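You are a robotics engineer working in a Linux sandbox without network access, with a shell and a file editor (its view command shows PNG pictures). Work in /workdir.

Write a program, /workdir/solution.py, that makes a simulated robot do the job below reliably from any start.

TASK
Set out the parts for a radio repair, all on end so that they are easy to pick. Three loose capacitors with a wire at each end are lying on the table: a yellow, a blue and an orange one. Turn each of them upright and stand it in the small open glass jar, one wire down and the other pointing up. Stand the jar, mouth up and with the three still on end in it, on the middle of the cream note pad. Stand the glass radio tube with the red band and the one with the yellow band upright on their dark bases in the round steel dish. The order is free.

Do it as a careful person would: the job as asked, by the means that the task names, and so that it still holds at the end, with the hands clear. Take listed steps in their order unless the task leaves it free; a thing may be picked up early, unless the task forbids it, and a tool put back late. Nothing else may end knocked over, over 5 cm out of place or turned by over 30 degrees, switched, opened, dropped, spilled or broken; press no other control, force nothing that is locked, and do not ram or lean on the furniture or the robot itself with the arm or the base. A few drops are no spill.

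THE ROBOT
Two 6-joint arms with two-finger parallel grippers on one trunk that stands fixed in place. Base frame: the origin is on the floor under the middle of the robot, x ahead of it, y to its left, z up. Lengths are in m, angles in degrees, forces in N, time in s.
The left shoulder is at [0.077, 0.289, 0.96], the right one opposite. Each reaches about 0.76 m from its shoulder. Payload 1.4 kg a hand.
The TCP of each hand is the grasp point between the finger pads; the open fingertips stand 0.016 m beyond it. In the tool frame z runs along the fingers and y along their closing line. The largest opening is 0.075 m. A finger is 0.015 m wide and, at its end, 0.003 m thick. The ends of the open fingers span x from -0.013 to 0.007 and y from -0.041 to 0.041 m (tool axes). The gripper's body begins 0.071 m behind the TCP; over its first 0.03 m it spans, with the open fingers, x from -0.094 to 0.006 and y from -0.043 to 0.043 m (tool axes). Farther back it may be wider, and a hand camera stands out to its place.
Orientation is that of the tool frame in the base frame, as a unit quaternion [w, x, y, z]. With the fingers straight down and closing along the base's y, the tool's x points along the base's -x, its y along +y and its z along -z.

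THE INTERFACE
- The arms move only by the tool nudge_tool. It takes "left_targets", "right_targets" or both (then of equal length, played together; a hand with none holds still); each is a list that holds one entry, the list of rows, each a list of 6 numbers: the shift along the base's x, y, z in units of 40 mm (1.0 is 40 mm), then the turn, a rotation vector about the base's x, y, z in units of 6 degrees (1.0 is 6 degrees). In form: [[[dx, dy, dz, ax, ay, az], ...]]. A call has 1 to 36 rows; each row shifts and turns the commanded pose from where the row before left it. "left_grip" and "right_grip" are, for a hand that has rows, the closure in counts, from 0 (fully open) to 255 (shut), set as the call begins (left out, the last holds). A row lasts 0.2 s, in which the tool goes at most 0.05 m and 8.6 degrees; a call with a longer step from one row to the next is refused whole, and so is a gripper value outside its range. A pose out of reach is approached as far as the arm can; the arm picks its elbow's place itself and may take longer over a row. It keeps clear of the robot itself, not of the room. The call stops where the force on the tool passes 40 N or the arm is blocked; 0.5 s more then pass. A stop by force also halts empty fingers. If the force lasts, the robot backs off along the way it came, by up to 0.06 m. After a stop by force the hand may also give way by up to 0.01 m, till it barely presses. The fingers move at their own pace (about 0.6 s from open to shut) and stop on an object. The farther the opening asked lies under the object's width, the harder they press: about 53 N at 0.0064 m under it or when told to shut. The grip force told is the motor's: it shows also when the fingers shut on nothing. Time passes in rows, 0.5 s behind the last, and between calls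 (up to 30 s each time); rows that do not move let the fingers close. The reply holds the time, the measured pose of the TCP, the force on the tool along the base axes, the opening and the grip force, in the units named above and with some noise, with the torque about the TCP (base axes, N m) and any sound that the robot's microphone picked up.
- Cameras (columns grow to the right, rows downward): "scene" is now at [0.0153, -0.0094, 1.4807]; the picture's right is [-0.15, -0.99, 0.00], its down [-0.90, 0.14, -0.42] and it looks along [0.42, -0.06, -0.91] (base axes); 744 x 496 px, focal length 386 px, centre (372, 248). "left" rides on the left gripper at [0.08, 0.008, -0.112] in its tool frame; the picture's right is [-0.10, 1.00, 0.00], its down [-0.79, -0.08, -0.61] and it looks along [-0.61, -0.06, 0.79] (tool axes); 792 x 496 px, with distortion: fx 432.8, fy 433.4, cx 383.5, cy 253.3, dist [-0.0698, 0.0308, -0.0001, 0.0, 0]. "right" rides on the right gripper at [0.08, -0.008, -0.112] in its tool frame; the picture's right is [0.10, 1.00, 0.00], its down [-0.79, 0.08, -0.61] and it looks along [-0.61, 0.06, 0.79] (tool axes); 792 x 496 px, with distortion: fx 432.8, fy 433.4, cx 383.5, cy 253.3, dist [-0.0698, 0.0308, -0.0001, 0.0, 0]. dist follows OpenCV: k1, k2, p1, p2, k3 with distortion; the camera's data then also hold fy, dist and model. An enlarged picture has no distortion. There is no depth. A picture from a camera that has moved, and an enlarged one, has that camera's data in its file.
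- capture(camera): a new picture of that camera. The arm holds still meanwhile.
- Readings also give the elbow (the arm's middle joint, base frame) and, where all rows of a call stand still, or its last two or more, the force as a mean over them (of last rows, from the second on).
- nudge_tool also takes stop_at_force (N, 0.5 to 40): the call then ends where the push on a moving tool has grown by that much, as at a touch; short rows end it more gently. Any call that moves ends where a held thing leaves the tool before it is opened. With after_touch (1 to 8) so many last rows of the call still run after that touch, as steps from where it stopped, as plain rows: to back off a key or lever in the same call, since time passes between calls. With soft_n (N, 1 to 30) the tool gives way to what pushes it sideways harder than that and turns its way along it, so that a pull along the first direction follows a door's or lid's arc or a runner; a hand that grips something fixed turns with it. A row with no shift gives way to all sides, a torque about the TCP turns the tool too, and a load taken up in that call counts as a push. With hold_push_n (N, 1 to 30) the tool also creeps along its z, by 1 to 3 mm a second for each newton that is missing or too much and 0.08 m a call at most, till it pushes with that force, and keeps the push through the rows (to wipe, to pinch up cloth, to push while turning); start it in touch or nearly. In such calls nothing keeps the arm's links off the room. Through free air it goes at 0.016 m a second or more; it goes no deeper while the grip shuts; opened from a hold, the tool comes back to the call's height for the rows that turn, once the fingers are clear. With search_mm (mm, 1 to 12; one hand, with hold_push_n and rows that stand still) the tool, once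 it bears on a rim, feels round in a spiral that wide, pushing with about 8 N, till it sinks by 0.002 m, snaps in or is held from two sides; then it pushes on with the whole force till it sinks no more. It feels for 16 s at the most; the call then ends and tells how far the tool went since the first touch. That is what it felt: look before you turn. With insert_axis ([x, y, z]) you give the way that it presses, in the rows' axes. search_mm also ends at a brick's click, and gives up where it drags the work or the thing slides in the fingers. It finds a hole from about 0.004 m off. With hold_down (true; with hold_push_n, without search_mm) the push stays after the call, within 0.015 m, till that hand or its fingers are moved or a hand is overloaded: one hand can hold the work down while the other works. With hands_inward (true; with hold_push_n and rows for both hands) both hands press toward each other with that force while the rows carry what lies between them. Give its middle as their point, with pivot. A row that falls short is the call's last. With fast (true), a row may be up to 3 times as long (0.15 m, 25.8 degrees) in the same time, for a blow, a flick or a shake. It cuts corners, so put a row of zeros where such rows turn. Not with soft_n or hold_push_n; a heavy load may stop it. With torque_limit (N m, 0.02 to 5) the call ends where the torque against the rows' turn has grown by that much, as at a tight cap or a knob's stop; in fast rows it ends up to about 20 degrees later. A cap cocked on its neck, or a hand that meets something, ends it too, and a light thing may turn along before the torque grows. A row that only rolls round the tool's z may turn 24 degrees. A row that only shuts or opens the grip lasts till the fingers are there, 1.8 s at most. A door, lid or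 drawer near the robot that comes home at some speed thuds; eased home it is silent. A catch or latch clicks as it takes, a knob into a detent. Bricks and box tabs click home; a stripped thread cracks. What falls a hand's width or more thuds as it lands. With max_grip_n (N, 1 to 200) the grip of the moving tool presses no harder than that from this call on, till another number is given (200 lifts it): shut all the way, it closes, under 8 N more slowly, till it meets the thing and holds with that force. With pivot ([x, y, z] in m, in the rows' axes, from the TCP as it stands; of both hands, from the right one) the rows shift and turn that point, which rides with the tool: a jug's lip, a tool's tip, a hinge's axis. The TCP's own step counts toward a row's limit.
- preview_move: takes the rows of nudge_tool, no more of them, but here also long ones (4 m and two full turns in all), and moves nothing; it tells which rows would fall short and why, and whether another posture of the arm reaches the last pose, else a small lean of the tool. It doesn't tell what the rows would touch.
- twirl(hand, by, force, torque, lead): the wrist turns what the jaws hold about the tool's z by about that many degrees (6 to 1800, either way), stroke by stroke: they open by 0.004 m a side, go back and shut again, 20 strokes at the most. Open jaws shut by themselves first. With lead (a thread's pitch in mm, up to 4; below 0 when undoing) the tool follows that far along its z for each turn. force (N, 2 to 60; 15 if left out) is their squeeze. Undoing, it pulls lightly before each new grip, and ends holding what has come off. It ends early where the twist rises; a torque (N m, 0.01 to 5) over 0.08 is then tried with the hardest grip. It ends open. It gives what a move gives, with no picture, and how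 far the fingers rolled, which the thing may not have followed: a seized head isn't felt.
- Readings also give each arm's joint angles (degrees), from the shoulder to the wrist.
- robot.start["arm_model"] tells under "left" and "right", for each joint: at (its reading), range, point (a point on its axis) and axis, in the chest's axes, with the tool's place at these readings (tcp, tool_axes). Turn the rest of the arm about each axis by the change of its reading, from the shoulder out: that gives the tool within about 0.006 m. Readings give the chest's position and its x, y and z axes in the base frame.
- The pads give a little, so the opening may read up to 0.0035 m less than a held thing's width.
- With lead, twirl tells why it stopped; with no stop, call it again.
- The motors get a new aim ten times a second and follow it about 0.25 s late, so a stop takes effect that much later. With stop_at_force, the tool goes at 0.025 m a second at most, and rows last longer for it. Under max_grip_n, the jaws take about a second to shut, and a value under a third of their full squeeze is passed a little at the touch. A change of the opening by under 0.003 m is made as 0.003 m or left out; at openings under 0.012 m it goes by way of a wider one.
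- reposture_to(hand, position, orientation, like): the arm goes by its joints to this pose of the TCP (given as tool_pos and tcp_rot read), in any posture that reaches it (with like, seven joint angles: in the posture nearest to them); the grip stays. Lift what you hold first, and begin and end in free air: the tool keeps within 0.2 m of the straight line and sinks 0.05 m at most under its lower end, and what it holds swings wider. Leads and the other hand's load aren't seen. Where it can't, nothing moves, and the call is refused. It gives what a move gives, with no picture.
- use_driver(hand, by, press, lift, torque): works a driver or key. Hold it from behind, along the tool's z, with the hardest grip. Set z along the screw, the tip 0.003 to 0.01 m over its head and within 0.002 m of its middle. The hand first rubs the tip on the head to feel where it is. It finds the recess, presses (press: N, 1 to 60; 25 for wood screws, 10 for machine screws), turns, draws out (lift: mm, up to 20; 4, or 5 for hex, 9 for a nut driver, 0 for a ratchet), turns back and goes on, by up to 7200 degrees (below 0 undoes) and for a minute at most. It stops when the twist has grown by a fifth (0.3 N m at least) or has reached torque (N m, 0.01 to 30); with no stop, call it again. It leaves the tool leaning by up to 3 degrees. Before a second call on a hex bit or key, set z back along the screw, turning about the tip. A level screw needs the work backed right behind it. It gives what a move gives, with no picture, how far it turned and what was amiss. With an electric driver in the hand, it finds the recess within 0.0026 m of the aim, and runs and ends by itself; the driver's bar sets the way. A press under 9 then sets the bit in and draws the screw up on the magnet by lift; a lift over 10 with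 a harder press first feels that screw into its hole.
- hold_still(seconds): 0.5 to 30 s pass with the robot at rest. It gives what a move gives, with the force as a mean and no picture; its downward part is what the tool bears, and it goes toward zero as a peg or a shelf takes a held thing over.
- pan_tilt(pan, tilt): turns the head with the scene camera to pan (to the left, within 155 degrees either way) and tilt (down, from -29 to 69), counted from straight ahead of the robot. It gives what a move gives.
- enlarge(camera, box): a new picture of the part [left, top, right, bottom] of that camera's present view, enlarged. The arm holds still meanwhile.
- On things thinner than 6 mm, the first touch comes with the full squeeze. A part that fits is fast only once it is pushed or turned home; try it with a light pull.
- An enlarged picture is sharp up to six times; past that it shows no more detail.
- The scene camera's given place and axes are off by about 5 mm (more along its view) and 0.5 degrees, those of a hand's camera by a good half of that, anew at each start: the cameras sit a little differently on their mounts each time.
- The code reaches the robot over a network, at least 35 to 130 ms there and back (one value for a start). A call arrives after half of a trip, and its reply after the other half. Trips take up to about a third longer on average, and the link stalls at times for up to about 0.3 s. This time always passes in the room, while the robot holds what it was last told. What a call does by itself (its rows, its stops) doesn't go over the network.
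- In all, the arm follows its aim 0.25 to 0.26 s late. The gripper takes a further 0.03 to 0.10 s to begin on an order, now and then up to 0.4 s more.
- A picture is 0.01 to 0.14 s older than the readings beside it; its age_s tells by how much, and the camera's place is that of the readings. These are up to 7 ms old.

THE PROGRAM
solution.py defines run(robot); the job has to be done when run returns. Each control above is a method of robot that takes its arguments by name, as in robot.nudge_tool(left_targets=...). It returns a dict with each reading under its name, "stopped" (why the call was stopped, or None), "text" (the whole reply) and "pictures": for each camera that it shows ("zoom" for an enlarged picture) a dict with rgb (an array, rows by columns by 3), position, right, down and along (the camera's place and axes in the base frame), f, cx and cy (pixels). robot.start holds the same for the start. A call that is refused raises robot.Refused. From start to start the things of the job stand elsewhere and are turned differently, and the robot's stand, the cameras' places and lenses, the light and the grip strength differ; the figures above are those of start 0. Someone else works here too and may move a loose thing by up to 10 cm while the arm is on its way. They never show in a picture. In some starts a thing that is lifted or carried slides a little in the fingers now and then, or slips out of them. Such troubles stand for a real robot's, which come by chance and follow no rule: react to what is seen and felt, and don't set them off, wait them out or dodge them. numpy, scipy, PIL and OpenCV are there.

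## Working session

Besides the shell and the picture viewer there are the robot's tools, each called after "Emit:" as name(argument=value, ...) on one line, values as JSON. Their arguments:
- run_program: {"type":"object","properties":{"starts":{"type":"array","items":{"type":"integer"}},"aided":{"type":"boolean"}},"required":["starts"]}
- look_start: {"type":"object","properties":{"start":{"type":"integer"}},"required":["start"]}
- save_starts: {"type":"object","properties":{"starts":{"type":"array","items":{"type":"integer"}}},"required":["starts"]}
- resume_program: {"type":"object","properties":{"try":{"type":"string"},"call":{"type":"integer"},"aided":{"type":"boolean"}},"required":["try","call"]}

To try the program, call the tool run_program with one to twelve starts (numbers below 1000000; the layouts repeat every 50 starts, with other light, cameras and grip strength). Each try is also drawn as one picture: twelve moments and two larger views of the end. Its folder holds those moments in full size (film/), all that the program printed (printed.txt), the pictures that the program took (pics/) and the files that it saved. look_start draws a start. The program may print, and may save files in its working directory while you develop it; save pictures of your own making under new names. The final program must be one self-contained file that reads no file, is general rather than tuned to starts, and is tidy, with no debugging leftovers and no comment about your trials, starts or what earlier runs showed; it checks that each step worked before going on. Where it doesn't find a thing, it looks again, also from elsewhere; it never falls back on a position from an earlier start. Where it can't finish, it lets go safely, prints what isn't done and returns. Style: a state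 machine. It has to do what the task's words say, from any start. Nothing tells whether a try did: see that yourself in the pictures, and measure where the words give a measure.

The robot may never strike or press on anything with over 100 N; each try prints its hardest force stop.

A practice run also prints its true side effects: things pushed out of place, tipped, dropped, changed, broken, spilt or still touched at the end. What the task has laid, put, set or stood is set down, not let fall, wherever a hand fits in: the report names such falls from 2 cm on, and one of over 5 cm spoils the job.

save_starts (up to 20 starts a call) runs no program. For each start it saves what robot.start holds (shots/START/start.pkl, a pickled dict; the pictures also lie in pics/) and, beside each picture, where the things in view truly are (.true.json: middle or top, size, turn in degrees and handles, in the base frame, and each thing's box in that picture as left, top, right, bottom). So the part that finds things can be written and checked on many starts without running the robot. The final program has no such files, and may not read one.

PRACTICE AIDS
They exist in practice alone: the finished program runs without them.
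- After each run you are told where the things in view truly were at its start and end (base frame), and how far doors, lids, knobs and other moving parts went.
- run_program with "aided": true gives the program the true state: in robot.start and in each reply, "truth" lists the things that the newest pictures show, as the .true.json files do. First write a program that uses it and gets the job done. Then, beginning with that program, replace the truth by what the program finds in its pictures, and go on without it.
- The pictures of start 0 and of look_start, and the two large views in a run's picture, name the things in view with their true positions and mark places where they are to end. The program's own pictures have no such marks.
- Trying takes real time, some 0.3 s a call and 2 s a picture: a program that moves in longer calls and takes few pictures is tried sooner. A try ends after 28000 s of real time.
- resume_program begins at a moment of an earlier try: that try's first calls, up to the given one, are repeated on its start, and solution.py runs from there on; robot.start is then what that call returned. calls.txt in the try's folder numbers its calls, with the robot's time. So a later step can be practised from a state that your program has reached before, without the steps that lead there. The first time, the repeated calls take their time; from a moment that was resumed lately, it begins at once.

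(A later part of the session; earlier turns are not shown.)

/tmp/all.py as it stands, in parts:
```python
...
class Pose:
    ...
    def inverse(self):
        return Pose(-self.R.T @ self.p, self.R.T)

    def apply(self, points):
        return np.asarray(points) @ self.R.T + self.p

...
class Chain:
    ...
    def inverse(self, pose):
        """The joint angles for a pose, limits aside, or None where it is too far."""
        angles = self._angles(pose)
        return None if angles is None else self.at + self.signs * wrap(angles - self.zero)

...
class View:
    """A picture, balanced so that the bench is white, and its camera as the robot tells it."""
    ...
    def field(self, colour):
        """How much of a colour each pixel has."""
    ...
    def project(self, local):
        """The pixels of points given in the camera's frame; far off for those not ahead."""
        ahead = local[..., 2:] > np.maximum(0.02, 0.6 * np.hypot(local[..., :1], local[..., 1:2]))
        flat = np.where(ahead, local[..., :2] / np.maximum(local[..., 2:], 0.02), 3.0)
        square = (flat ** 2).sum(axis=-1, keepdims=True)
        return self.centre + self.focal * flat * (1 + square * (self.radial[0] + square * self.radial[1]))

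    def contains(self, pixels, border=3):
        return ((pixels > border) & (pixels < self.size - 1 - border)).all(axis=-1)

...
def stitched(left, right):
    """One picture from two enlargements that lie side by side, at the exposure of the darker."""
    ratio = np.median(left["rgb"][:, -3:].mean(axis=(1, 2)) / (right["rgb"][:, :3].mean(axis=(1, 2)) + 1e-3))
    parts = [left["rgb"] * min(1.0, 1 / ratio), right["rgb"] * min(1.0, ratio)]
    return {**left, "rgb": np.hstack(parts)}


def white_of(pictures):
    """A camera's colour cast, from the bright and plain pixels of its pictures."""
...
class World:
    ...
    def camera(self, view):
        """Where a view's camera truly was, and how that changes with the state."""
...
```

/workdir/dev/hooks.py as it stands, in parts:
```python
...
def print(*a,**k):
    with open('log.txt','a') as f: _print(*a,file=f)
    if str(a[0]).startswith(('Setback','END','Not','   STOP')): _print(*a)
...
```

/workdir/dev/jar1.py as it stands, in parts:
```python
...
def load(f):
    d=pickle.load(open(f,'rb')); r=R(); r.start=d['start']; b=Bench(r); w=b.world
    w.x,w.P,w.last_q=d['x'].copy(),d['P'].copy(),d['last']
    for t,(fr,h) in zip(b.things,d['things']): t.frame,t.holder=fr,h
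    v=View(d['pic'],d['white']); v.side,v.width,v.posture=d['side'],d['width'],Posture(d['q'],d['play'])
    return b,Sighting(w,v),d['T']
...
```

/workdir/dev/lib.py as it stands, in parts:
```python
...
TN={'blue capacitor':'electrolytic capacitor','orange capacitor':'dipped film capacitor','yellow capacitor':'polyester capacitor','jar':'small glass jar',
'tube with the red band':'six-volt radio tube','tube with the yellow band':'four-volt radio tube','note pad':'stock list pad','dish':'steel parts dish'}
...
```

```bash
cd /workdir; cat src/c_views.py src/d_world.py
```

```text
# ---------------------------------------------------------------- pictures

HUES = {"blue": (215, 30), "orange": (21, 15), "red": (5, 15), "yellow": (48, 19)}


@dataclass
class Marks:
    """Points along a feature, with their pixels and the normals of the feature there."""
    feature: Feature
    points: np.ndarray
    pixels: np.ndarray
    normals: np.ndarray
    scale: float
    share: float


def share_of(traced):
    """How much of a thing's telling features is in sight; each counts up to 1."""
    return sum(marks.share for marks in traced if marks.feature.telling)


def camera_of(picture):
    return pose_from(picture["position"], picture["right"], picture["down"], picture["along"])


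class View:
    """A picture, balanced so that the bench is white, and its camera as the robot tells it."""

    def __init__(self, picture, white):
        self.camera = camera_of(picture)
        self.focal = np.array([picture["f"], picture.get("fy") or picture["f"]])
        self.centre = np.array([picture["cx"], picture["cy"]]) - 0.5
        self.radial = np.zeros(2) if picture.get("dist") is None else np.array(picture["dist"][:2])
        rgb = cv2.GaussianBlur(picture["rgb"].astype(np.float32), (0, 0), 0.7)
        self.rgb = np.minimum(rgb / white, 255 / white.max()).astype(np.float32)
        self.rgb /= np.percentile(self.rgb[::4, ::4, 1], 80)
        self.size = np.array(rgb.shape[1::-1])
        self.fields = {}
        self.side = self.posture = self.width = None

    def field(self, colour):
        """How much of a colour each pixel has."""
        if colour not in self.fields:
            red, green, blue = cv2.split(self.rgb)
            if colour in HUES:
                hue, saturation, value = cv2.split(cv2.cvtColor(self.rgb, cv2.COLOR_RGB2HSV))
                off = ((hue - HUES[colour][0] + 180) % 360 - 180) / HUES[colour][1]
                amount = np.exp(-off ** 4) * saturation * value / (value + 0.15)
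            elif colour == "olive":
                amount = np.minimum(green - blue, 0.25 * (green - blue) + 3 * (green - red))
                amount = np.clip(cv2.GaussianBlur(amount, (0, 0), 0.8), -0.02, 0.2)
            elif colour == "cream":
                amount = np.clip((red + green - 2 * blue) / (red + green + 0.3), -0.02, 0.11)
            elif colour == "dark":
                amount = 1 - np.minimum(red / 2 + green / 2, 0.7)
            else:
                amount = green
            self.fields[colour] = amount.astype(np.float32)
        return self.fields[colour]

    def project(self, local):
        """The pixels of points given in the camera's frame; far off for those not ahead."""
        ahead = local[..., 2:] > np.maximum(0.02, 0.6 * np.hypot(local[..., :1], local[..., 1:2]))
        flat = np.where(ahead, local[..., :2] / np.maximum(local[..., 2:], 0.02), 3.0)
        square = (flat ** 2).sum(axis=-1, keepdims=True)
        return self.centre + self.focal * flat * (1 + square * (self.radial[0] + square * self.radial[1]))

    def contains(self, pixels, border=3):
        return ((pixels > border) & (pixels < self.size - 1 - border)).all(axis=-1)

    def sample(self, colour, pixels):
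        return cv2.remap(self.field(colour), pixels.astype(np.float32), None, cv2.INTER_LINEAR,
                         borderMode=cv2.BORDER_REPLICATE)

    def trace(self, feature, pose, hidden):
        """The visible marks of a feature whose thing has this pose in the camera's frame."""
        local = pose.apply(feature.points)
        corners = self.project(local)
        order = np.arange(len(corners))
        if feature.style == "outline":
            if corners.max() > 1.5 * self.size[0]:
                return None
            order = cv2.convexHull(corners.astype(np.float32), returnPoints=False).ravel()
            order = np.append(order, order[0])
        sides = np.diff(corners[order], axis=0)
        lengths = np.r_[0, np.cumsum(np.linalg.norm(sides, axis=1))]
        count = int(np.clip(lengths[-1] / 5, 6, 48))
        if feature.style != "outline":
            lengths = order
        spots = (np.arange(count) + 0.5) / count * lengths[-1]
        points = np.column_stack([np.interp(spots, lengths, column) for column in feature.points[order].T])
        normals = unit(sides[np.maximum(np.searchsorted(lengths, spots) - 1, 0)][:, ::-1] * [1, -1])
        pixels = self.project(pose.apply(points))
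        seen = self.contains(pixels) & ~hidden(points)
        for solid in feature.behind:
            seen &= ~solid.hides(pose.inverse().p, points)
        if seen.sum() < 3:
            return None
        return Marks(feature, points[seen], pixels[seen], normals[seen],
                     self.focal[0] / local[:, 2].mean(), seen.mean())

    def response(self, marks, shifts, slack):
        """How well the picture fits each mark at each shift; 1 is a clear fit."""
        feature = marks.feature
        at = marks.pixels[:, None] + shifts
        across = marks.normals[:, None] * (slack + 0.6 * feature.width * marks.scale)
        inner, outer = self.sample(feature.colour, at - across), self.sample(feature.colour, at + across)
        if feature.style == "outline":
            fit = inner - outer
        elif feature.style == "rim":
            fit = np.abs(inner - outer)
        else:
            core = marks.normals[:, None] * 0.25 * feature.width * marks.scale
            fit = (self.sample(feature.colour, at - core) + self.sample(feature.colour, at + core)
                   - inner - outer) / 2
            if feature.colour == "grey":
                fit = np.abs(fit)
            fit = fit - np.abs(inner - outer) / 4
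        return fit / feature.contrast * self.contains(at)

    def offsets(self, marks, shift, reach):
        """How far along its normal each mark truly lies, and whether it was found."""
        steps = np.arange(-reach, reach + 0.1, 0.25)
        fit = self.response(marks, shift + steps[:, None] * marks.normals[:, None], 1.3)
        best = (fit * (1 - 0.4 * (steps / reach) ** 2)).argmax(axis=1)
        rows = np.arange(len(best))
        peak = fit[rows, best]
        top = np.maximum(fit - 0.7 * peak[:, None], 0) * (np.abs(steps - steps[best, None]) < 3)
        found = (peak > 0.5) & (best > 0) & (best < len(steps) - 1)
        return top @ steps / (top.sum(axis=1) + 1e-9) + marks.normals @ shift, found


def stitched(left, right):
    """One picture from two enlargements that lie side by side, at the exposure of the darker."""
    ratio = np.median(left["rgb"][:, -3:].mean(axis=(1, 2)) / (right["rgb"][:, :3].mean(axis=(1, 2)) + 1e-3))
    parts = [left["rgb"] * min(1.0, 1 / ratio), right["rgb"] * min(1.0, ratio)]
    return {**left, "rgb": np.hstack(parts)}


def white_of(pictures):
    """A camera's colour cast, from the bright and plain pixels of its pictures."""
    pixels = np.vstack([cv2.blur(picture["rgb"], (3, 3))[::4, ::4].reshape(-1, 3) for picture in pictures])
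    pixels = pixels[pixels.max(axis=1) < 248].astype(float)
    bright = pixels[pixels[:, 1] >= np.percentile(pixels[:, 1], 75)]
    casts = bright / bright[:, 1:2]
    near = np.abs(casts - np.median(casts, axis=0)).max(axis=1) < 0.03
    return casts[near].mean(axis=0)


# ---------------------------------------------------------------- the estimate

@dataclass(frozen=True)
class Posture:
    """Joint angles as read, and the side (-1 to 1) of each joint's play that they lie on."""
    q: np.ndarray
    play: np.ndarray = 0.0


def cross_matrix(v):
    return np.array([[0, -v[2], v[1]], [v[2], 0, -v[0]], [-v[1], v[0], 0]])


def carried(rate, lever):
    """The twist of a point of a rigid body, from that of a point `lever` before it."""
    return np.vstack([rate[:3] - cross_matrix(lever) @ rate[3:], rate[3:]])


class World:
    """A Kalman filter over the poses of the things and the errors of arms and cameras."""

    DRIFT = DEG * np.array([0.05, 0.08, 0.08, 0.12, 0.12, 0.12])
    DRIFT_WAY = 40 * DEG
    # The spread of an arm's errors: five kinds for each joint, its base's place, its camera's mount.
    ARM_ERRORS = {
        "zero": DEG * np.array([0.7, 0.7, 0.7, 2.5, 2.0, 2.7]),
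        "sag": DEG * np.array([0.0, 0.6, 0.6, 1.0, 1.0, 0.0]),
        "lash": DEG * np.array([0.0, 0.0, 0.0, 0.2, 0.2, 0.0]),
        "play": DEG * np.array([0.12, 0.04, 0.04, 0.05, 0.05, 0.1]),
        "drift": DRIFT,
        "base": MM * np.array([11.0, 5.0, 6.0]),
        "mount": np.r_[2 * MM, 2 * MM, 3 * MM, np.full(3, 0.35 * DEG)],
    }
    HEAD_ERROR = np.r_[5 * MM, 5 * MM, 10 * MM, np.full(3, 0.6 * DEG)]

    def __init__(self, chains, mounts, things):
        self.chains, self.mounts, self.things = chains, mounts, things
        sizes = {"head": 6, **{thing: 6 for thing in things}}
        sizes.update({(side, name): len(spread) for side in SIDES for name, spread in self.ARM_ERRORS.items()})
        ends = np.cumsum(list(sizes.values()))
        self.blocks = {key: slice(end - size, end) for (key, size), end in zip(sizes.items(), ends)}
        self.x, self.P = np.zeros(ends[-1]), np.zeros((ends[-1], ends[-1]))
        self.last_q = {side: chains[side].at for side in SIDES}
        self._reset("head", 0.0, np.diag(self.HEAD_ERROR))
        for side in SIDES:
            self.forget_arm(side)

    def __getitem__(self, key):
        return self.x[self.blocks[key]]

    def _reset(self, key, value, root):
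        block = self.blocks[key]
        self.x[block] = value
        self.P[block, :] = self.P[:, block] = 0.0
        self.P[block, block] = root @ root.T

    def forget_arm(self, side):
        for name, spread in self.ARM_ERRORS.items():
            self._reset((side, name), 0.0, np.diag(spread))

    def put(self, thing, pose, spread, axes=np.eye(3), holder=None):
        """Starts a thing's estimate anew; `spread` is its doubt along and about the axes."""
        thing.frame, thing.holder = pose.R, holder
        self._reset(thing, np.r_[pose.p, 0, 0, 0], np.kron(np.eye(2), axes) * spread)

    def loosen(self, key, spread):
        block = self.blocks[key]
        self.P[block, block] += np.diag(np.square(spread))

    def pose(self, thing):
        """A thing's pose on the bench or, while it is held, in the tool frame."""
        return Pose(self[thing][:3].copy(), turn(self[thing][3:]) @ thing.frame)

    # -- arms and cameras

    def _joint_terms(self, side, posture):
        tool, _, jacobian = self.chains[side].forward(posture.q)
        weight_at = tool.R @ [-0.03, 0.0, -0.09]
        load = -carried(jacobian, weight_at)[2] / 0.3
        return {"zero": np.ones(6), "sag": load, "lash": np.tanh(load / 0.03), "play": posture.play,
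                "drift": np.ones(6)}

    def _joint_errors(self, side, terms):
        return sum(term * self[side, name] for name, term in terms.items())

    def tool_and_rate(self, side, posture):
        """Where the tool truly is, and how that changes with the state."""
        terms = self._joint_terms(side, posture)
        pose, _, jacobian = self.chains[side].forward(posture.q + self._joint_errors(side, terms))
        rate = np.zeros((6, len(self.x)))
        for name, term in terms.items():
            rate[:, self.blocks[side, name]] = jacobian * term
        rate[:3, self.blocks[side, "base"]] = np.eye(3)
        return pose.shifted(self[side, "base"]), rate

    def tool(self, side, posture):
        return self.tool_and_rate(side, posture)[0]

    def joints_for(self, side, pose, play=0.0):
        """The readings at which the tool truly has this pose, or None."""
        q = self.chains[side].inverse(pose.shifted(-self[side, "base"]))
        if q is None:
            return None
        return q - self._joint_errors(side, self._joint_terms(side, Posture(q - self[side, "zero"], play)))

    def camera(self, view):
        """Where a view's camera truly was, and how that changes with the state."""
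        if view.side is None:
            key, given, rate = "head", view.camera, np.zeros((6, len(self.x)))
        else:
            tool, rate = self.tool_and_rate(view.side, view.posture)
            key, given = (view.side, "mount"), tool @ self.mounts[view.side]
            rate = carried(rate, given.p - tool.p)
        rate[:, self.blocks[key]] = np.kron(np.eye(2), given.R)
        return given @ Pose(self[key][:3], turn(self[key][3:])), rate

    def drift(self, side, q):
        """What the arm's model leaves out changes with the posture."""
        keep = np.exp(-np.linalg.norm(q - self.last_q[side]) / self.DRIFT_WAY - 0.02)
        block = self.blocks[side, "drift"]
        self.x[block] *= keep
        self.P[block, :] *= keep
        self.P[:, block] *= keep
        self.P[block, block] += np.diag(self.DRIFT ** 2) * (1 - keep ** 2)
        self.last_q[side] = q

    def correct(self, prior, residuals, rates, noise):
        """One step of the iterated filter; returns how unlikely the prior makes the new state."""
        x, P = prior
        inverse = np.linalg.inv(rates @ P @ rates.T + noise)
        pull = rates.T @ inverse @ (residuals + rates @ (self.x - x))
        self.x = x + P @ pull
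        self.P = P - P @ rates.T @ inverse @ rates @ P
        self.P = (self.P + self.P.T) / 2
        return pull @ P @ pull

    def snapshot(self):
        return self.x.copy(), self.P.copy()

    def restore(self, snapshot):
        self.x, self.P = (part.copy() for part in snapshot)


class Sighting:
    """Matches the things of the world with one view, and corrects the world by it."""

    GOOD, GOOD_IN_HAND = 0.5, 0.3
    SURPRISING = 25
    SLIDE = np.r_[4 * MM, 0.8 * MM, 4 * MM, 1.5 * DEG, 6 * DEG, 1.5 * DEG]

    def __init__(self, world, view, wanted=()):
        self.world, self.view, self.wanted = world, view, wanted
        self.surprise = 0.0
        self.refresh()

    def refresh(self):
        """Takes up the present estimate."""
        self.camera, self.camera_rate = self.world.camera(self.view)
        if self.view.side:
            self.tool, self.tool_rate = self.world.tool_and_rate(self.view.side, self.view.posture)
        self.screens = {thing: self._placed(thing)[0].inverse() for thing in self.world.things
                        if thing.frame is not None and thing.holder in (None, self.view.side)}

    def _placed(self, thing):
        """A thing's pose and its rate; None stands for the gripper itself."""
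        if thing is None:
            return self.tool, self.tool_rate
        pose, rate, axes = self.world.pose(thing), np.zeros_like(self.camera_rate), np.eye(3)
        if thing.holder:
            rate, axes = carried(self.tool_rate, self.tool.R @ pose.p), self.tool.R
            pose = self.tool @ pose
        rate[:, self.world.blocks[thing]] = np.kron(np.eye(2), axes)
        return pose, rate

    def _hidden(self, thing, points):
        """Which of a thing's points lie behind another thing or behind the gripper."""
        hidden = np.zeros(len(points), bool)
        for other, to_other in self.screens.items():
            if other is not thing:
                hidden |= other.hides(to_other.apply(self.camera.p), to_other.apply(points))
        if not self.view.side:
            return hidden
        to_tool, width = self.tool.inverse(), self.view.width
        eye, points = to_tool.apply(self.camera.p), to_tool.apply(points)
        hidden |= HAND_SOLIDS[0].hides(eye, points, 3 * MM)
        for side in (-1, 1):
            hidden |= FINGER_SOLID.hides(from_finger(eye, side, width), from_finger(points, side, width), MM)
        return hidden

    def marks(self, thing, pose):
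        if thing is None:
            features = [Feature("outline", "dark", 0.2, on_finger(FINGERTIP, side, self.view.width))
                        for side in (-1, 1)]
            hidden = lambda points: points[:, 2] < -3 * MM
        else:
            features = thing.features
            hidden = lambda points: self._hidden(thing, pose.apply(points))
        traced = (self.view.trace(feature, self.camera.inverse() @ pose, hidden) for feature in features)
        return [marks for marks in traced if marks is not None]

    def _pixel_rates(self, points, pose, rate):
        """How the pixels of a thing's points change with the state."""
        places = pose.apply(points)
        x, y, z = self.camera.inverse().apply(places).T
        zero = np.zeros(len(z))
        by_place = np.stack([np.column_stack([1 / z, zero, -x / z ** 2]),
                             np.column_stack([zero, 1 / z, -y / z ** 2])], axis=1)
        by_place = self.view.focal[0] * by_place @ self.camera.R.T
        return (by_place @ (rate[:3] - self.camera_rate[:3])
                + np.cross((places - pose.p)[:, None], by_place) @ rate[3:]
                - np.cross((places - self.camera.p)[:, None], by_place) @ self.camera_rate[3:])

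    def best_shift(self, traced, shifts, costs=0.0, slack=2.5):
        """The shift at which the telling marks fit best, and how well."""
        fits = [np.clip(self.view.response(marks, shifts, slack), -0.5, 1.2).mean(axis=0) * marks.share
                for marks in traced if marks.feature.telling]
        scores = np.sum(fits, axis=0) / share_of(traced)
        best = np.argmax(scores - costs)
        return shifts[best], scores[best]

    def search(self, thing):
        """Looks for a thing as far around its expected place as the doubt reaches.

        Too little of it in sight gives no verdict; of those wanted, a little will do.
        """
        pose, rate = self._placed(thing)
        traced = self.marks(thing, pose)
        if share_of(traced) < (0.12 if thing in self.wanted else 0.55):
            return None, None
        rates = self._pixel_rates(traced[0].points.mean(axis=0, keepdims=True), pose, rate)[0]
        doubt = rates @ self.world.P @ rates.T + np.eye(2) * 1.5 ** 2
        reach = np.minimum(3.5 * np.sqrt(np.diag(doubt)), 150)
        step = max(1.0, reach.max() / 60)
        shifts = np.stack(np.meshgrid(*(np.arange(-r, r, step) for r in reach)), axis=-1).reshape(-1, 2)
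        distances = np.einsum("ij,jk,ik->i", shifts, np.linalg.inv(doubt), shifts)
        inside = distances < 3.5 ** 2
        return self.best_shift(traced, shifts[inside], 0.015 * distances[inside], 2.0 + step / 2)

    def fit(self, shifts, prior):
        """Fits the state to the marks of these things, each of which lies off by its shift."""
        for stage, reach in enumerate((7, 4, 3)):
            residuals, rates, noises = [], [], []
            for thing, shift in shifts.items():
                pose, rate = self._placed(thing)
                shift = shift if stage == 0 else np.zeros(2)
                for marks in self.marks(thing, pose):
                    offsets, found = self.view.offsets(marks, shift, reach)
                    if found.sum() < 3:
                        continue
                    offsets, normals = offsets[found], marks.normals[found]
                    misfits = offsets - normals @ shift
                    misfits -= np.median(misfits)
                    common = 0.3 + marks.feature.doubt * marks.scale
                    swell = 0.0 if marks.feature.style == "line" else 2 * common
                    noises.append(np.diag(1 + (misfits / (reach / 4)) ** 2) + swell ** 2
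                                  + common ** 2 * normals @ normals.T)
                    residuals.append(offsets)
                    rates.append(np.einsum("ij,ijk->ik", normals,
                                           self._pixel_rates(marks.points[found], pose, rate)))
            if residuals:
                self.surprise = self.world.correct(prior, np.concatenate(residuals), np.vstack(rates),
                                                   block_diag(*noises))
                self.refresh()

    def _match_once(self, things):
        self.refresh()
        prior, found, missed = self.world.snapshot(), [], []
        for thing in things:
            shift, score = self.search(thing)
            if score is None:
                continue
            if score < (self.GOOD_IN_HAND if thing is not None and thing.holder else self.GOOD):
                missed.append(thing)
                continue
            self.fit({**{other: np.zeros(2) for other in found}, thing: shift}, prior)
            found.append(thing)
        return found, missed

    def match(self, things):
        """Returns the things that were found, and those that should have been but were not."""
        side = self.view.side
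        if side is None:
            return self._match_once(things)
        held = [thing for thing in things if thing is not None and thing.holder]
        self.world.drift(side, self.view.posture.q)
        for thing in held:
            self.world.loosen(thing, self.SLIDE / 8)
        before = self.world.snapshot()
        found, missed = self._match_once(things)
        if missed or self.surprise > self.SURPRISING:
            first, surprised = self.world.snapshot(), self.surprise > self.SURPRISING
            self.world.restore(before)
            self.world.loosen((side, "drift"), 6 * World.DRIFT)
            for thing in held:
                self.world.loosen(thing, self.SLIDE)
            found_now, missed_now = self._match_once(things)
            if len(found_now) + surprised > len(found):
                return found_now, missed_now
            self.world.restore(first)
            self.refresh()
        return found, missed
```

```bash
cd /workdir; ls runs | grep -E '^02[01]'; for r in 020_start54 020_start58 020_start79 026_start60; do ls runs/$r | tr '\n' ' '; ls runs/$r/pics | wc -l; python3 - $r <<'E'
import pickle,sys
log=pickle.load(open('runs/'+sys.argv[1]+'/calls.pkl','rb'))
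last=None
for n,name,k,rep in log:
    T=[t for t in rep.get('truth') or [] if 'small glass' in t['name']]
    if T and T[0].get('tilt',0)>30 and str(T[0].get('centre'))!=last:
        last=str(T[0].get('centre')); print(n,name,{k:v for k,v in T[0].items() if k not in('name',)})
E
done; cat dev/tube1.py; ls runs/026_start60/pics | head -50 | tr '\n' ' '
```

```text
020_start54
020_start56
020_start58
020_start63
020_start78
020_start79
021_start54
021_start56
021_start61
021_start63
021_start72
021_start75
calls.pkl calls.txt film film.png log.txt ov pics printed.txt solution.py 176
100 nudge_tool {'centre': [0.664, 0.106, 0.784], 'size': [0.049, 0.049, 0.052], 'yaw': 57.0, 'tilt': 99, 'foot_top_z': [0.746, 0.821]}
calls.pkl calls.txt film film.png log.txt ov pics printed.txt solution.py 194
126 nudge_tool {'centre': [0.519, 0.108, 0.784], 'size': [0.049, 0.049, 0.052], 'yaw': -140.0, 'tilt': 90, 'foot_top_z': [0.756, 0.813]}
calls.pkl calls.txt film film.png log.txt ov pics printed.txt solution.py 186
123 nudge_tool {'centre': [0.43, 0.074, 0.784], 'size': [0.049, 0.049, 0.052], 'yaw': -108.0, 'tilt': 90, 'foot_top_z': [0.75, 0.819]}
calls.pkl calls.txt film film.png log.txt ov pics printed.txt solution.py 170
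86 nudge_tool {'centre': [0.552, -0.117, 0.791], 'size': [0.049, 0.049, 0.052], 'yaw': 107.0, 'tilt': 68, 'foot_top_z': [0.757, 0.825]}
88 nudge_tool {'centre': [0.558, -0.094, 0.784], 'size': [0.049, 0.049, 0.052], 'yaw': 119.0, 'tilt': 99, 'foot_top_z': [0.746, 0.822]}
exec(open('/workdir/dev/jar1.py').read().split('def errs')[0])
import json,os
def views(run):
    log=pickle.load(open(run+'/calls.pkl','rb')); files=[f for f in sorted(glob.glob(run+'/pics/*.json')) if '/000_' not in f]
    b,_,_=load(sorted(glob.glob(run+'/st/*.pkl'))[0]); k=0; W={}; tile=None; T={}; wh={}
    for n,nm,_,rep in log:
        for s in SIDES: W[s]=rep.get(s+'_width',W.get(s))
        if nm not in('capture','enlarge'): continue
        p=json.load(open(files[k])); p['rgb']=cv2.imread(files[k][:-4]+'png')[...,::-1]; side=files[k].split('_')[-1][:-5]; k+=1
        if len(wh.setdefault(side,[]))<5: wh[side].append(p)
        Tn={t['name']:t for t in rep.get('truth') or []}
        if side=='zoom':
            if tile is None: tile=p; T=Tn; continue
            p,tile,side=stitched(tile,p),None,None; Tn={**T,**Tn}
        yield n,b,p,side,W.get(side),white_of(wh[side or 'zoom']),Tn
def sighting(b,p,side,width,white):
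    v=View(p,white)
    if side: v.side,v.width,v.posture=side,width,Posture(b.chains[side].inverse(v.camera@b.mounts[side].inverse()))
    return Sighting(b.world,v)
if __name__=='__main__':
  ims=[]; t0=time.time()
  for run in sys.argv[1:]:
    count=0; seen=None
    for n,b,p,side,width,white,T in views(run):
        for th in b.tubes:
            t=T.get(TN[th.name])
            if not t or (t['tilt']>0 or t['centre'][2]>.808 or n%3 if os.environ.get('UPR') else t['tilt']<80 or not .76<t['centre'][2]<.795): continue
            for o in b.things: o.frame=None
            if TN['dish'] in T: b.rest(b.dish,true_pose(b.dish,T))
            sg=sighting(b,p,side,width,white); u=sg.view.project(sg.camera.inverse().apply(np.array(t['centre'])))
            if not sg.view.contains(u,20) or count>=8 or (side is None and seen==t['centre']): continue
            if side is None: seen=t['centre']
            count+=1; sv=Survey(sg); sv.SURE={'tube':.3}; scores=[]
            ob=sv.best
            def best(*a,**k): r=ob(*a,**k); scores.append(r[1]); return r
            sv.best=best; pose=sv.find_tube(th,b.floor); txt='none'
            if pose is not None:
                b.rest(th,pose); f,m=sg.match([th]); txt='%s %.0f %s'%('UP' if pose.axis[2]>.7 else 'ly',np.linalg.norm(b.pose(th).apply(UP*.045)-t['centre'])*1e3,'MISS' if m else '')
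            r=int(.07*sg.view.focal[0]/sg.camera.inverse().apply(np.array(t['centre']))[2]); sc=100/r
            im=cv2.getRectSubPix(draw(sg,[th],sc),(200,200),(float(u[0]*sc),float(u[1]*sc)))
            cv2.putText(im,'%s:%d %s'%(run.split('start')[1],n,txt),(2,14),0,.45,(255,0,0)); cv2.putText(im,' '.join('%.2f'%s for s in scores[-2:]),(2,194),0,.45,(255,0,0)); ims.append(im)
  print(time.time()-t0); ims+=[ims[0]*0]*(-len(ims)%8); cv2.imwrite('v.png',np.vstack([np.hstack(ims[i:i+8]) for i in range(0,len(ims),8)]))
000_left.json 000_left.png 000_right.json 000_right.png 000_scene.json 000_scene.png 005_zoom.json 005_zoom.png 006_zoom.json 006_zoom.png 009_left.json 009_left.png 011_left.json 011_left.png 014_left.json 014_left.png 017_left.json 017_left.png 019_left.json 019_left.png 022_left.json 022_left.png 028_right.json 028_right.png 030_right.json 030_right.png 033_right.json 033_right.png 036_right.json 036_right.png 038_right.json 038_right.png 041_right.json 041_right.png 043_zoom.json 043_zoom.png 044_zoom.json 044_zoom.png 048_right.json 048_right.png 051_right.json 051_right.png 053_right.json 053_right.png 057_right.json 057_right.png 060_right.json 060_right.png 063_right.json 063_right.png 
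```

```bash
cd /workdir; cat dev/hooks.py; cat dev/lib.py; cat dev/ed.py; cat dev/stub.py
```

```text
# debug wrapper: logs states, looks and errors against the truth (aided runs)
import os,traceback
class Spy:
    def __init__(s,r): s.r=r; s.start=r.start; s.Refused=r.Refused; s.T={}; s.n=0; s.t=0; s.fresh=set(); s.note(r.start); s.log=[]; s.tm={}
    def note(s,rep):
        if rep.get('truth'):
            s.T.update({t['name']:t for t in rep['truth']}); s.fresh={t['name'] for t in rep['truth']}
        s.t=rep.get('t',s.t)
    def __getattr__(s,name):
        f=getattr(s.r,name)
        def g(**k):
            s.n+=1; t0=time.time(); rep=f(**k); s.tm[name]=s.tm.get(name,0)+time.time()-t0; s.note(rep)
            if rep.get('stopped'): print('   STOP call',s.n,rep['stopped'][:80],rep['left_width'],rep['right_width'])
            for line in rep.get('text','').split('\n'):
                if 'sound' in line.lower() or 'heard' in line.lower(): print('   call',s.n,line[:200])
            s.last=rep
            s.log.append((s.n,name,{a:b for a,b in k.items()},{a:b for a,b in rep.items() if a not in('pictures','text')}))
            return rep
        return g
CENTRE={'tube with the red band':.042,'tube with the yellow band':.047,'jar':.026,'note pad':.002,'dish':.021}
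def short(t): return 'fing' if t is None else {'capacitor':'c','tube':'t'}.get(t.kind,'')+(t.colour[0].upper() if t.kind in('capacitor','tube') else t.kind)
def err_of(job,th,sg=None):
    spy=job.robot
    if th is None or th.frame is None or TN[th.name] not in spy.fresh: return ''
    t=spy.T[TN[th.name]]; p=job.world.pose(th)
    if th.holder: p=(sg.tool if sg is not None and sg.view.side else job.arms[th.holder].pose)@p
    e=(p.apply(UP*CENTRE.get(th.name,0))-t['centre'])*1e3
    return '(%.1f %.1f %.1f'%tuple(e)+(' tilt %.0f/%s'%(np.degrees(np.arccos(abs(p.axis[2]))),t.get('tilt')) if th.holder or job.bench.in_jar(th) else '')+')'
_print=print
def print(*a,**k):
    with open('log.txt','a') as f: _print(*a,file=f)
    if str(a[0]).startswith(('Setback','END','Not','   STOP')): _print(*a)
def report(spy):
    T=spy.T; c=lambda n: np.array(T[TN[n]]['centre'])*1e3
    try:
        o='END jar-pad %s'%(c('jar')-c('note pad'))+' caps '+' '.join('%s/%s'%(c(k+' capacitor')-c('jar')+[0,0,26],T[TN[k+' capacitor']]['tilt']) for k in('orange','blue','yellow'))
        o+=' tubes '+' '.join('%s/%s'%(c('tube with the %s band'%k)-c('dish'),T[TN['tube with the %s band'%k]]['tilt']) for k in('red','yellow')); print(o.replace('.',''))
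    except KeyError: pass
def run(robot):
    spy=Spy(robot); kinds=open('/workdir/dev/mode.txt').read().split(); again=None
    if kinds and kinds[0].startswith('runs/'):
        run_=kinds.pop(0); again=pickle.load(open(sorted(glob.glob('/workdir/'+run_+'/st/*.pkl'))[-1],'rb')); spy.start=again['start']
        for c,p in spy.start['pictures'].items(): p['rgb']=cv2.imread('/workdir/%s/pics/000_%s.png'%(run_,c))[...,::-1].copy()
    job=Job(spy)
    if again:
        rep=spy.hold_still(seconds=.5); w=job.world; w.x,w.P,w.last_q=again['x'].copy(),again['P'].copy(),again['last']
        for a in job.arms.values(): a._read(rep)
        for t,(fr,h) in zip(job.bench.things,again['things']): t.frame,t.holder=fr,h
        job.calibrated=True; v=View(again['pic'],again['white']); v.side,v.width,v.posture=again['side'],again['width'],Posture(again['q'],again['play'])
        job.bench.hand_view=lambda arm: Sighting(w,v); job.bench.look_into_jar(None); del job.bench.hand_view
    os.makedirs('ov',exist_ok=True); t0=time.time(); views=[]
    om=Sighting.match
    def match(sg,things):
        f,m=om(sg,things)
        cv2.imwrite('ov/%03d_%s.jpg'%(spy.n,sg.view.side or 'head'),draw(sg,things or job.bench.things))
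        if sg.view.side:
            focus=[job.thing]+([job.placing.base] if job.placing and job.placing.base else []) if job.thing else []
            print('   %d look %s found %s%s%s %s'%(spy.n,sg.view.side[0],','.join(short(t) for t in f),' MISSED '+','.join(short(t) for t in m) if m else '',' surprise %.0f'%sg.surprise if sg.surprise>15 else '',' '.join(short(t)+err_of(job,t,sg) for t in focus)))
        return f,m
    Sighting.match=match
    osv=Bench.survey
    def survey(b,*a,**k):
        ch=osv(b,*a,**k); print('   %d survey changed %s lost %s'%(spy.n,[short(t) for t in ch],[short(t) for t in b.things if t.frame is None]),' '.join(short(t)+err_of(job,t) for t in ch if t.frame is not None),'heights',*['%s %.1f/%.1f'%(short(t),(b.pose(t).p-b.pose(b.jar).p)[2]*1e3,(spy.T[TN[t.name]]['centre'][2]-spy.T[TN['jar']]['centre'][2]+.026)*1e3) for t in b.riders(b.jar) if spy.T]); return ch
    Bench.survey=survey
    ofl=Arm.feel_to
    def feel(a,pose,*k):
        r=ofl(a,pose,*k); print('     feel',spy.n,(a.pose.p-pose.p)*1e3); return r
    Arm.feel_to=feel
    otd=Arm.touch_down
    def touch(a,pose,**k):
        otd(a,pose,**k); print('     touch',spy.n,(a.pose.p-pose.p)*1e3)
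    Arm.touch_down=touch
    ohv=Bench.hand_view
    def hv(b,arm,wanted=()):
        sg=ohv(b,arm,wanted)
        if sys._getframe(1).f_code.co_name=='look_into_jar':
            v=sg.view; os.makedirs('st',exist_ok=True)
            pickle.dump(dict(x=b.world.x,P=b.world.P,last=b.world.last_q,things=[(t.frame,t.holder) for t in b.things],pic=spy.last['pictures'][arm.side],white=white_of(b.samples[arm.side]),side=v.side,width=v.width,q=v.posture.q,play=v.posture.play,T=spy.T,start={k:(x if k!='pictures' else {c:{a:y for a,y in p.items() if a!='rgb'} for c,p in x.items()}) for k,x in spy.start.items()}),open('st/%03d.pkl'%spy.n,'wb'))
        return sg
    Bench.hand_view=hv
    opp=job.plan_placing
    def pp():
        opp(); P=job.placing; print('     plan',P.base and P.base.name,'h%.0f az%.0f rise%.0f s%.1f'%(heading_of(P.tool.axis)/DEG,heading_of(P.way)/DEG,P.rise*1e3,P.score))
    job.plan_placing=pp
    job.MOST_SETBACKS=9
    rng=np.random.default_rng(int(abs(sum(spy.start['left_joint angles']))*1000))
    if 'last' in kinds:
        kinds.remove('last'); ound=job.undone
        job.undone=lambda: sorted(ound(),key=lambda t:t.kind=='jar')
    victims=[rng.choice([t for t in job.bench.things if t.kind==k]) for k in kinds]
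    otr=job.travel
    def travel(arm,goal,step=FAST,high=False):
        th=job.thing
        if th in victims and th.holder and sys._getframe(1).f_code.co_name=='carry':
            victims.remove(th); path=job.planner.path(arm,goal,high); part=rng.uniform(.15,.8)
            arm.follow(path[:max(1,int(part*len(path)))],step)
            if th.kind!='capacitor':
                held=arm.pose@job.bench.pose(th); tw=turn(level(rng.uniform(0,6.28))*rng.uniform(25,35)*DEG)
                with suppress(Setback): arm.line_to(Pose(arm.pose.p,tw@arm.pose.R),step)
            print('Not a fault: test lets go of',th.name,'at',(arm.pose@job.bench.pose(th)).p*1e3,'call',spy.n)
            arm.open_to(min(OPEN,th.width+.022)); raise Setback('test drop')
        return otr(arm,goal,step,high)
    job.travel=travel
    for name in STATES:
        def wrapd(fn,name=name):
            def g(*a):
                if name not in('survey','choose','grip'): print('%d t=%.0f %s'%(spy.n,spy.t,name),*(([short(job.thing),job.grasp.side,'direct' if job.direct else 'DETOUR','h%.0f t%.0f l%.0f'%(job.grasp.heading/DEG,job.grasp.tilt/DEG,job.grasp.lean/DEG)] if name=='approach' else ['w %.1f'%(job.arm.width*1e3)] if name=='carry' else [])))
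                try: return fn(*a)
                except Setback: raise
                except Exception: print('Not caught before:',traceback.format_exc()[-900:]); raise
            return g
        if hasattr(job,name): setattr(job,name,wrapd(getattr(job,name)))
    try: job.run()
    except Exception: traceback.print_exc(file=sys.stdout)
    report(spy)
    print('END calls',spy.n,'t',spy.t,'real %.0f'%(time.time()-t0),{k:round(v) for k,v in spy.tm.items()})
    pickle.dump(spy.log,open('calls.pkl','wb'))
STATES=['prepare','survey','calibrate','choose','approach','take','carry','set_down','insert','release','recover','finish','search','withdraw','look_anew','put_back','ease_past_rim']
STATES+=['grip','seat']
import glob,pickle,sys,time
for f in sorted(glob.glob('/workdir/src/*.py')): exec(compile(open(f).read(),f,'exec'))
np.set_printoptions(suppress=True,linewidth=200,precision=1)
TN={'blue capacitor':'electrolytic capacitor','orange capacitor':'dipped film capacitor','yellow capacitor':'polyester capacitor','jar':'small glass jar',
'tube with the red band':'six-volt radio tube','tube with the yellow band':'four-volt radio tube','note pad':'stock list pad','dish':'steel parts dish'}
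def true_pose(th,T):
    t=T[TN[th.name]]; c=np.array(t['centre']); a=np.radians(t['yaw'])
    if th.kind=='capacitor': return Pose(np.r_[c[:2],TABLE+th.width/2],axes_along(level(a),UP))
    return Pose(np.r_[c[:2],TABLE],turn(UP*a))
def tool_read(r,h): return Pose(np.array(r[h+'_tool_pos']),Rotation.from_quat(np.roll(r[h+'_tcp_rot'],-1)).as_matrix())
def cam_of(p): return pose_from(p['position'],p['right'],p['down'],p['along'])
def draw(sg,things,scale=1):
    im=np.clip(sg.view.rgb*215,0,255).astype(np.uint8)[...,::-1].copy(); im=cv2.resize(im,None,fx=scale,fy=scale,interpolation=cv2.INTER_CUBIC)
    for th in things:
        if th is not None and (th.frame is None or (th.holder and th.holder!=sg.view.side)): continue
        if th is None and not sg.view.side: continue
        for m in sg.marks(th,sg._placed(th)[0]):
            o,f=sg.view.offsets(m,np.zeros(2),3)
            for u,ok in zip(m.pixels,f): cv2.circle(im,tuple(np.round(((u+.5)*scale-.5)*8).astype(int)),8,(0,200,0) if ok else (255,0,255),-1,cv2.LINE_AA,3)
    return im
def sub(f,a,b,c=1):
    f='/workdir/'+f if '/' in f else [g for g in __import__('glob').glob('/workdir/src/*.py') if g.split('/')[-1].startswith(f)][0]
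    s=open(f).read(); assert a in s,(f,a); open(f,'w').write(s.replace(a,b,c))
exec(open('/workdir/dev/lib.py').read())
exec(open('/workdir/dev/hooks.py').read())
```

```bash
cd /workdir; export OMP_NUM_THREADS=1 OPENBLAS_NUM_THREADS=1; cat > dev/lj0.py <<'E'
exec(open('/workdir/dev/lib.py').read())
import json,os
def views(run):
    log=pickle.load(open(run+'/calls.pkl','rb')); files=[f for f in sorted(glob.glob(run+'/pics/*.json')) if '/000_' not in f]
    k=0; W={}; tile=None; T={}; wh={}
    class R: pass
    r=R(); r.start=pickle.load(open('shots/0/start.pkl','rb'))
    for n,nm,_,rep in log:
        for s in SIDES: W[s]=rep.get(s+'_width',W.get(s))
        if nm not in('capture','enlarge'): continue
        p=json.load(open(files[k])); p['rgb']=cv2.imread(files[k][:-4]+'png')[...,::-1]; side=files[k].split('_')[-1][:-5]; k+=1
        if len(wh.setdefault(side,[]))<5: wh[side].append(p)
        Tn={t['name']:t for t in rep.get('truth') or []}
        if side=='zoom':
            if tile is None: tile=p; T=Tn; continue
            p,tile,side=stitched(tile,p),None,None; Tn={**T,**Tn}
        yield n,p,side,W.get(side),white_of(wh[side or 'zoom']),Tn
if __name__=='__main__':
  ims=[]
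  for run in sys.argv[1:]:
    count=0; seen=None
    for n,p,side,width,white,T in views(run):
        t=T.get(TN['jar'])
        if not t or t['tilt']<80 or (side is None and seen==t['centre']) or count>=4: continue
        v=View(p,white); c=v.camera.inverse().apply(np.array(t['centre'])); u=v.project(c)
        if not v.contains(u,20): continue
        if side is None: seen=t['centre']
        count+=1; r=int(.06*v.focal[0]/c[2]); sc=150/r
        im=cv2.resize(np.clip((v.rgb-.55)*480,0,255).astype(np.uint8)[...,::-1],None,fx=sc,fy=sc,interpolation=cv2.INTER_CUBIC)
        im=cv2.getRectSubPix(im,(300,300),(float(u[0]*sc),float(u[1]*sc))); cv2.putText(im,'%s:%d %s'%(run.split('start')[1],n,side),(2,14),0,.45,(255,0,0)); ims.append(im)
  ims+=[ims[0]*0]*(-len(ims)%4); cv2.imwrite('v.png',np.vstack([np.hstack(ims[i:i+4]) for i in range(0,len(ims),4)]))
E
python3 dev/lj0.py runs/020_start54 runs/020_start58 runs/020_start79 runs/026_start60
```

```text
(no output)
```

View /workdir/v.png

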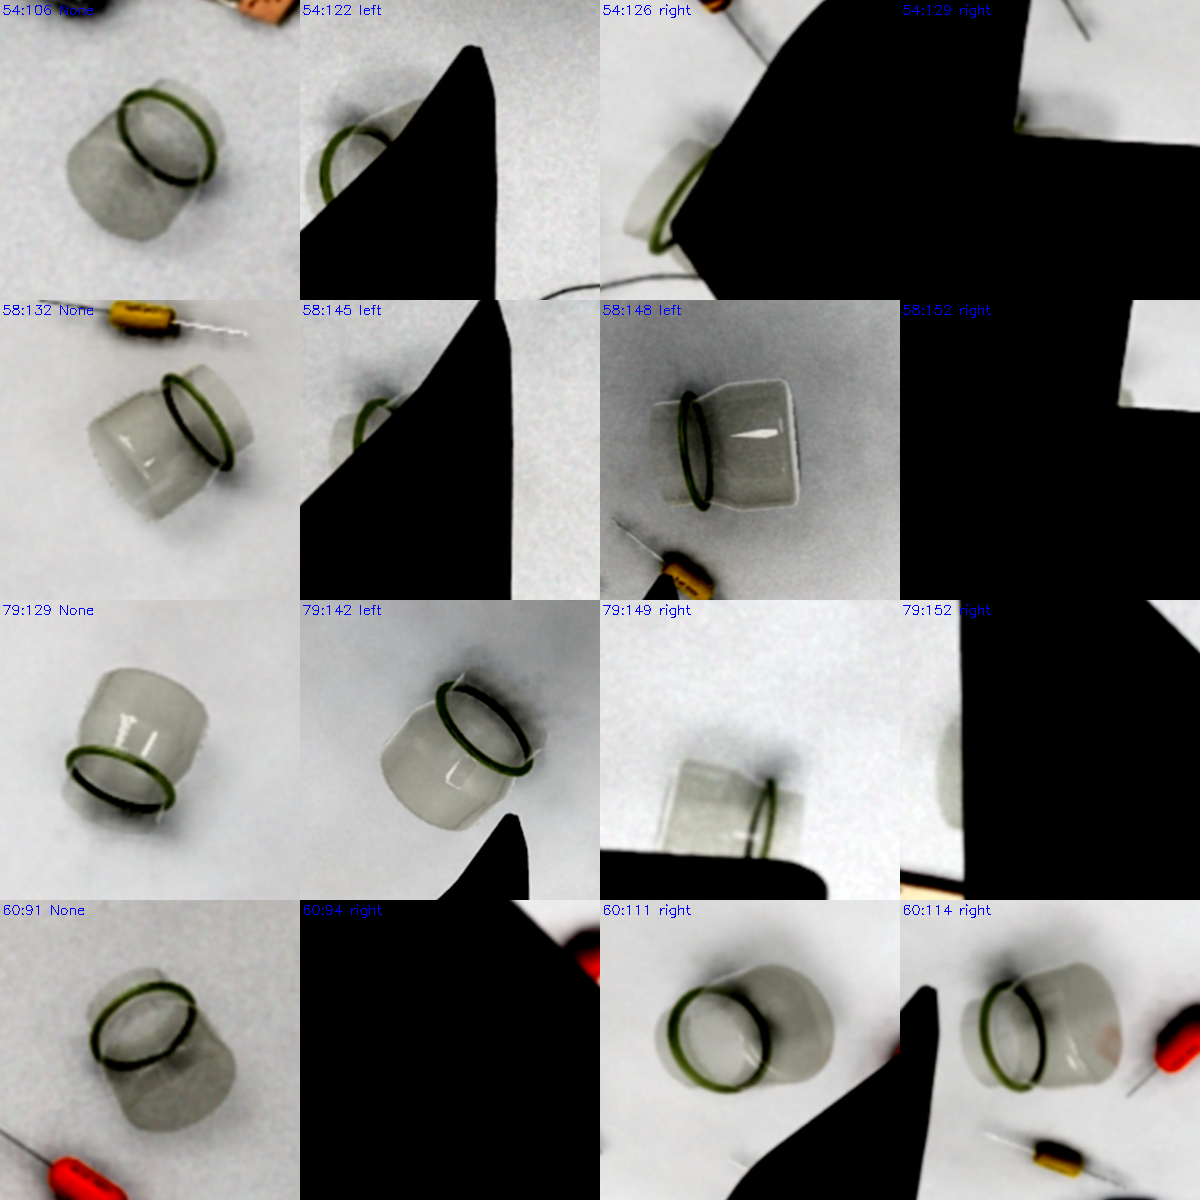

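```bash
cd /workdir; export OMP_NUM_THREADS=1 OPENBLAS_NUM_THREADS=1; cat > dev/lj1.py <<'E'
exec(open('/workdir/dev/lj0.py').read().split("if __name__")[0])
ims=[]
for run in sys.argv[1:]:
    seen=None
    for n,p,side,width,white,T in views(run):
        t=T.get(TN['jar'])
        if not t or t['tilt']<80 or side or seen==t['centre']: continue
        v=View(p,white); c=v.camera.inverse().apply(np.array(t['centre'])); u=v.project(c); seen=t['centre']
        r=int(.06*v.focal[0]/c[2]); sc=150/r
        for f in (v.field('olive')*255/.08, (v.field('olive')>.03)*255., (v.field('grey')-.7)*255/.35):
            im=cv2.resize(np.clip(f,0,255).astype(np.uint8),None,fx=sc,fy=sc,interpolation=cv2.INTER_CUBIC)
            ims.append(cv2.getRectSubPix(im,(300,300),(float(u[0]*sc),float(u[1]*sc))))
ims+=[ims[0]*0]*(-len(ims)%6); cv2.imwrite('v.png',np.vstack([np.hstack(ims[i:i+6]) for i in range(0,len(ims),6)]))
E
python3 dev/lj1.py runs/020_start54 runs/020_start58 runs/020_start79 runs/026_start60
```

```text
(no output)
```

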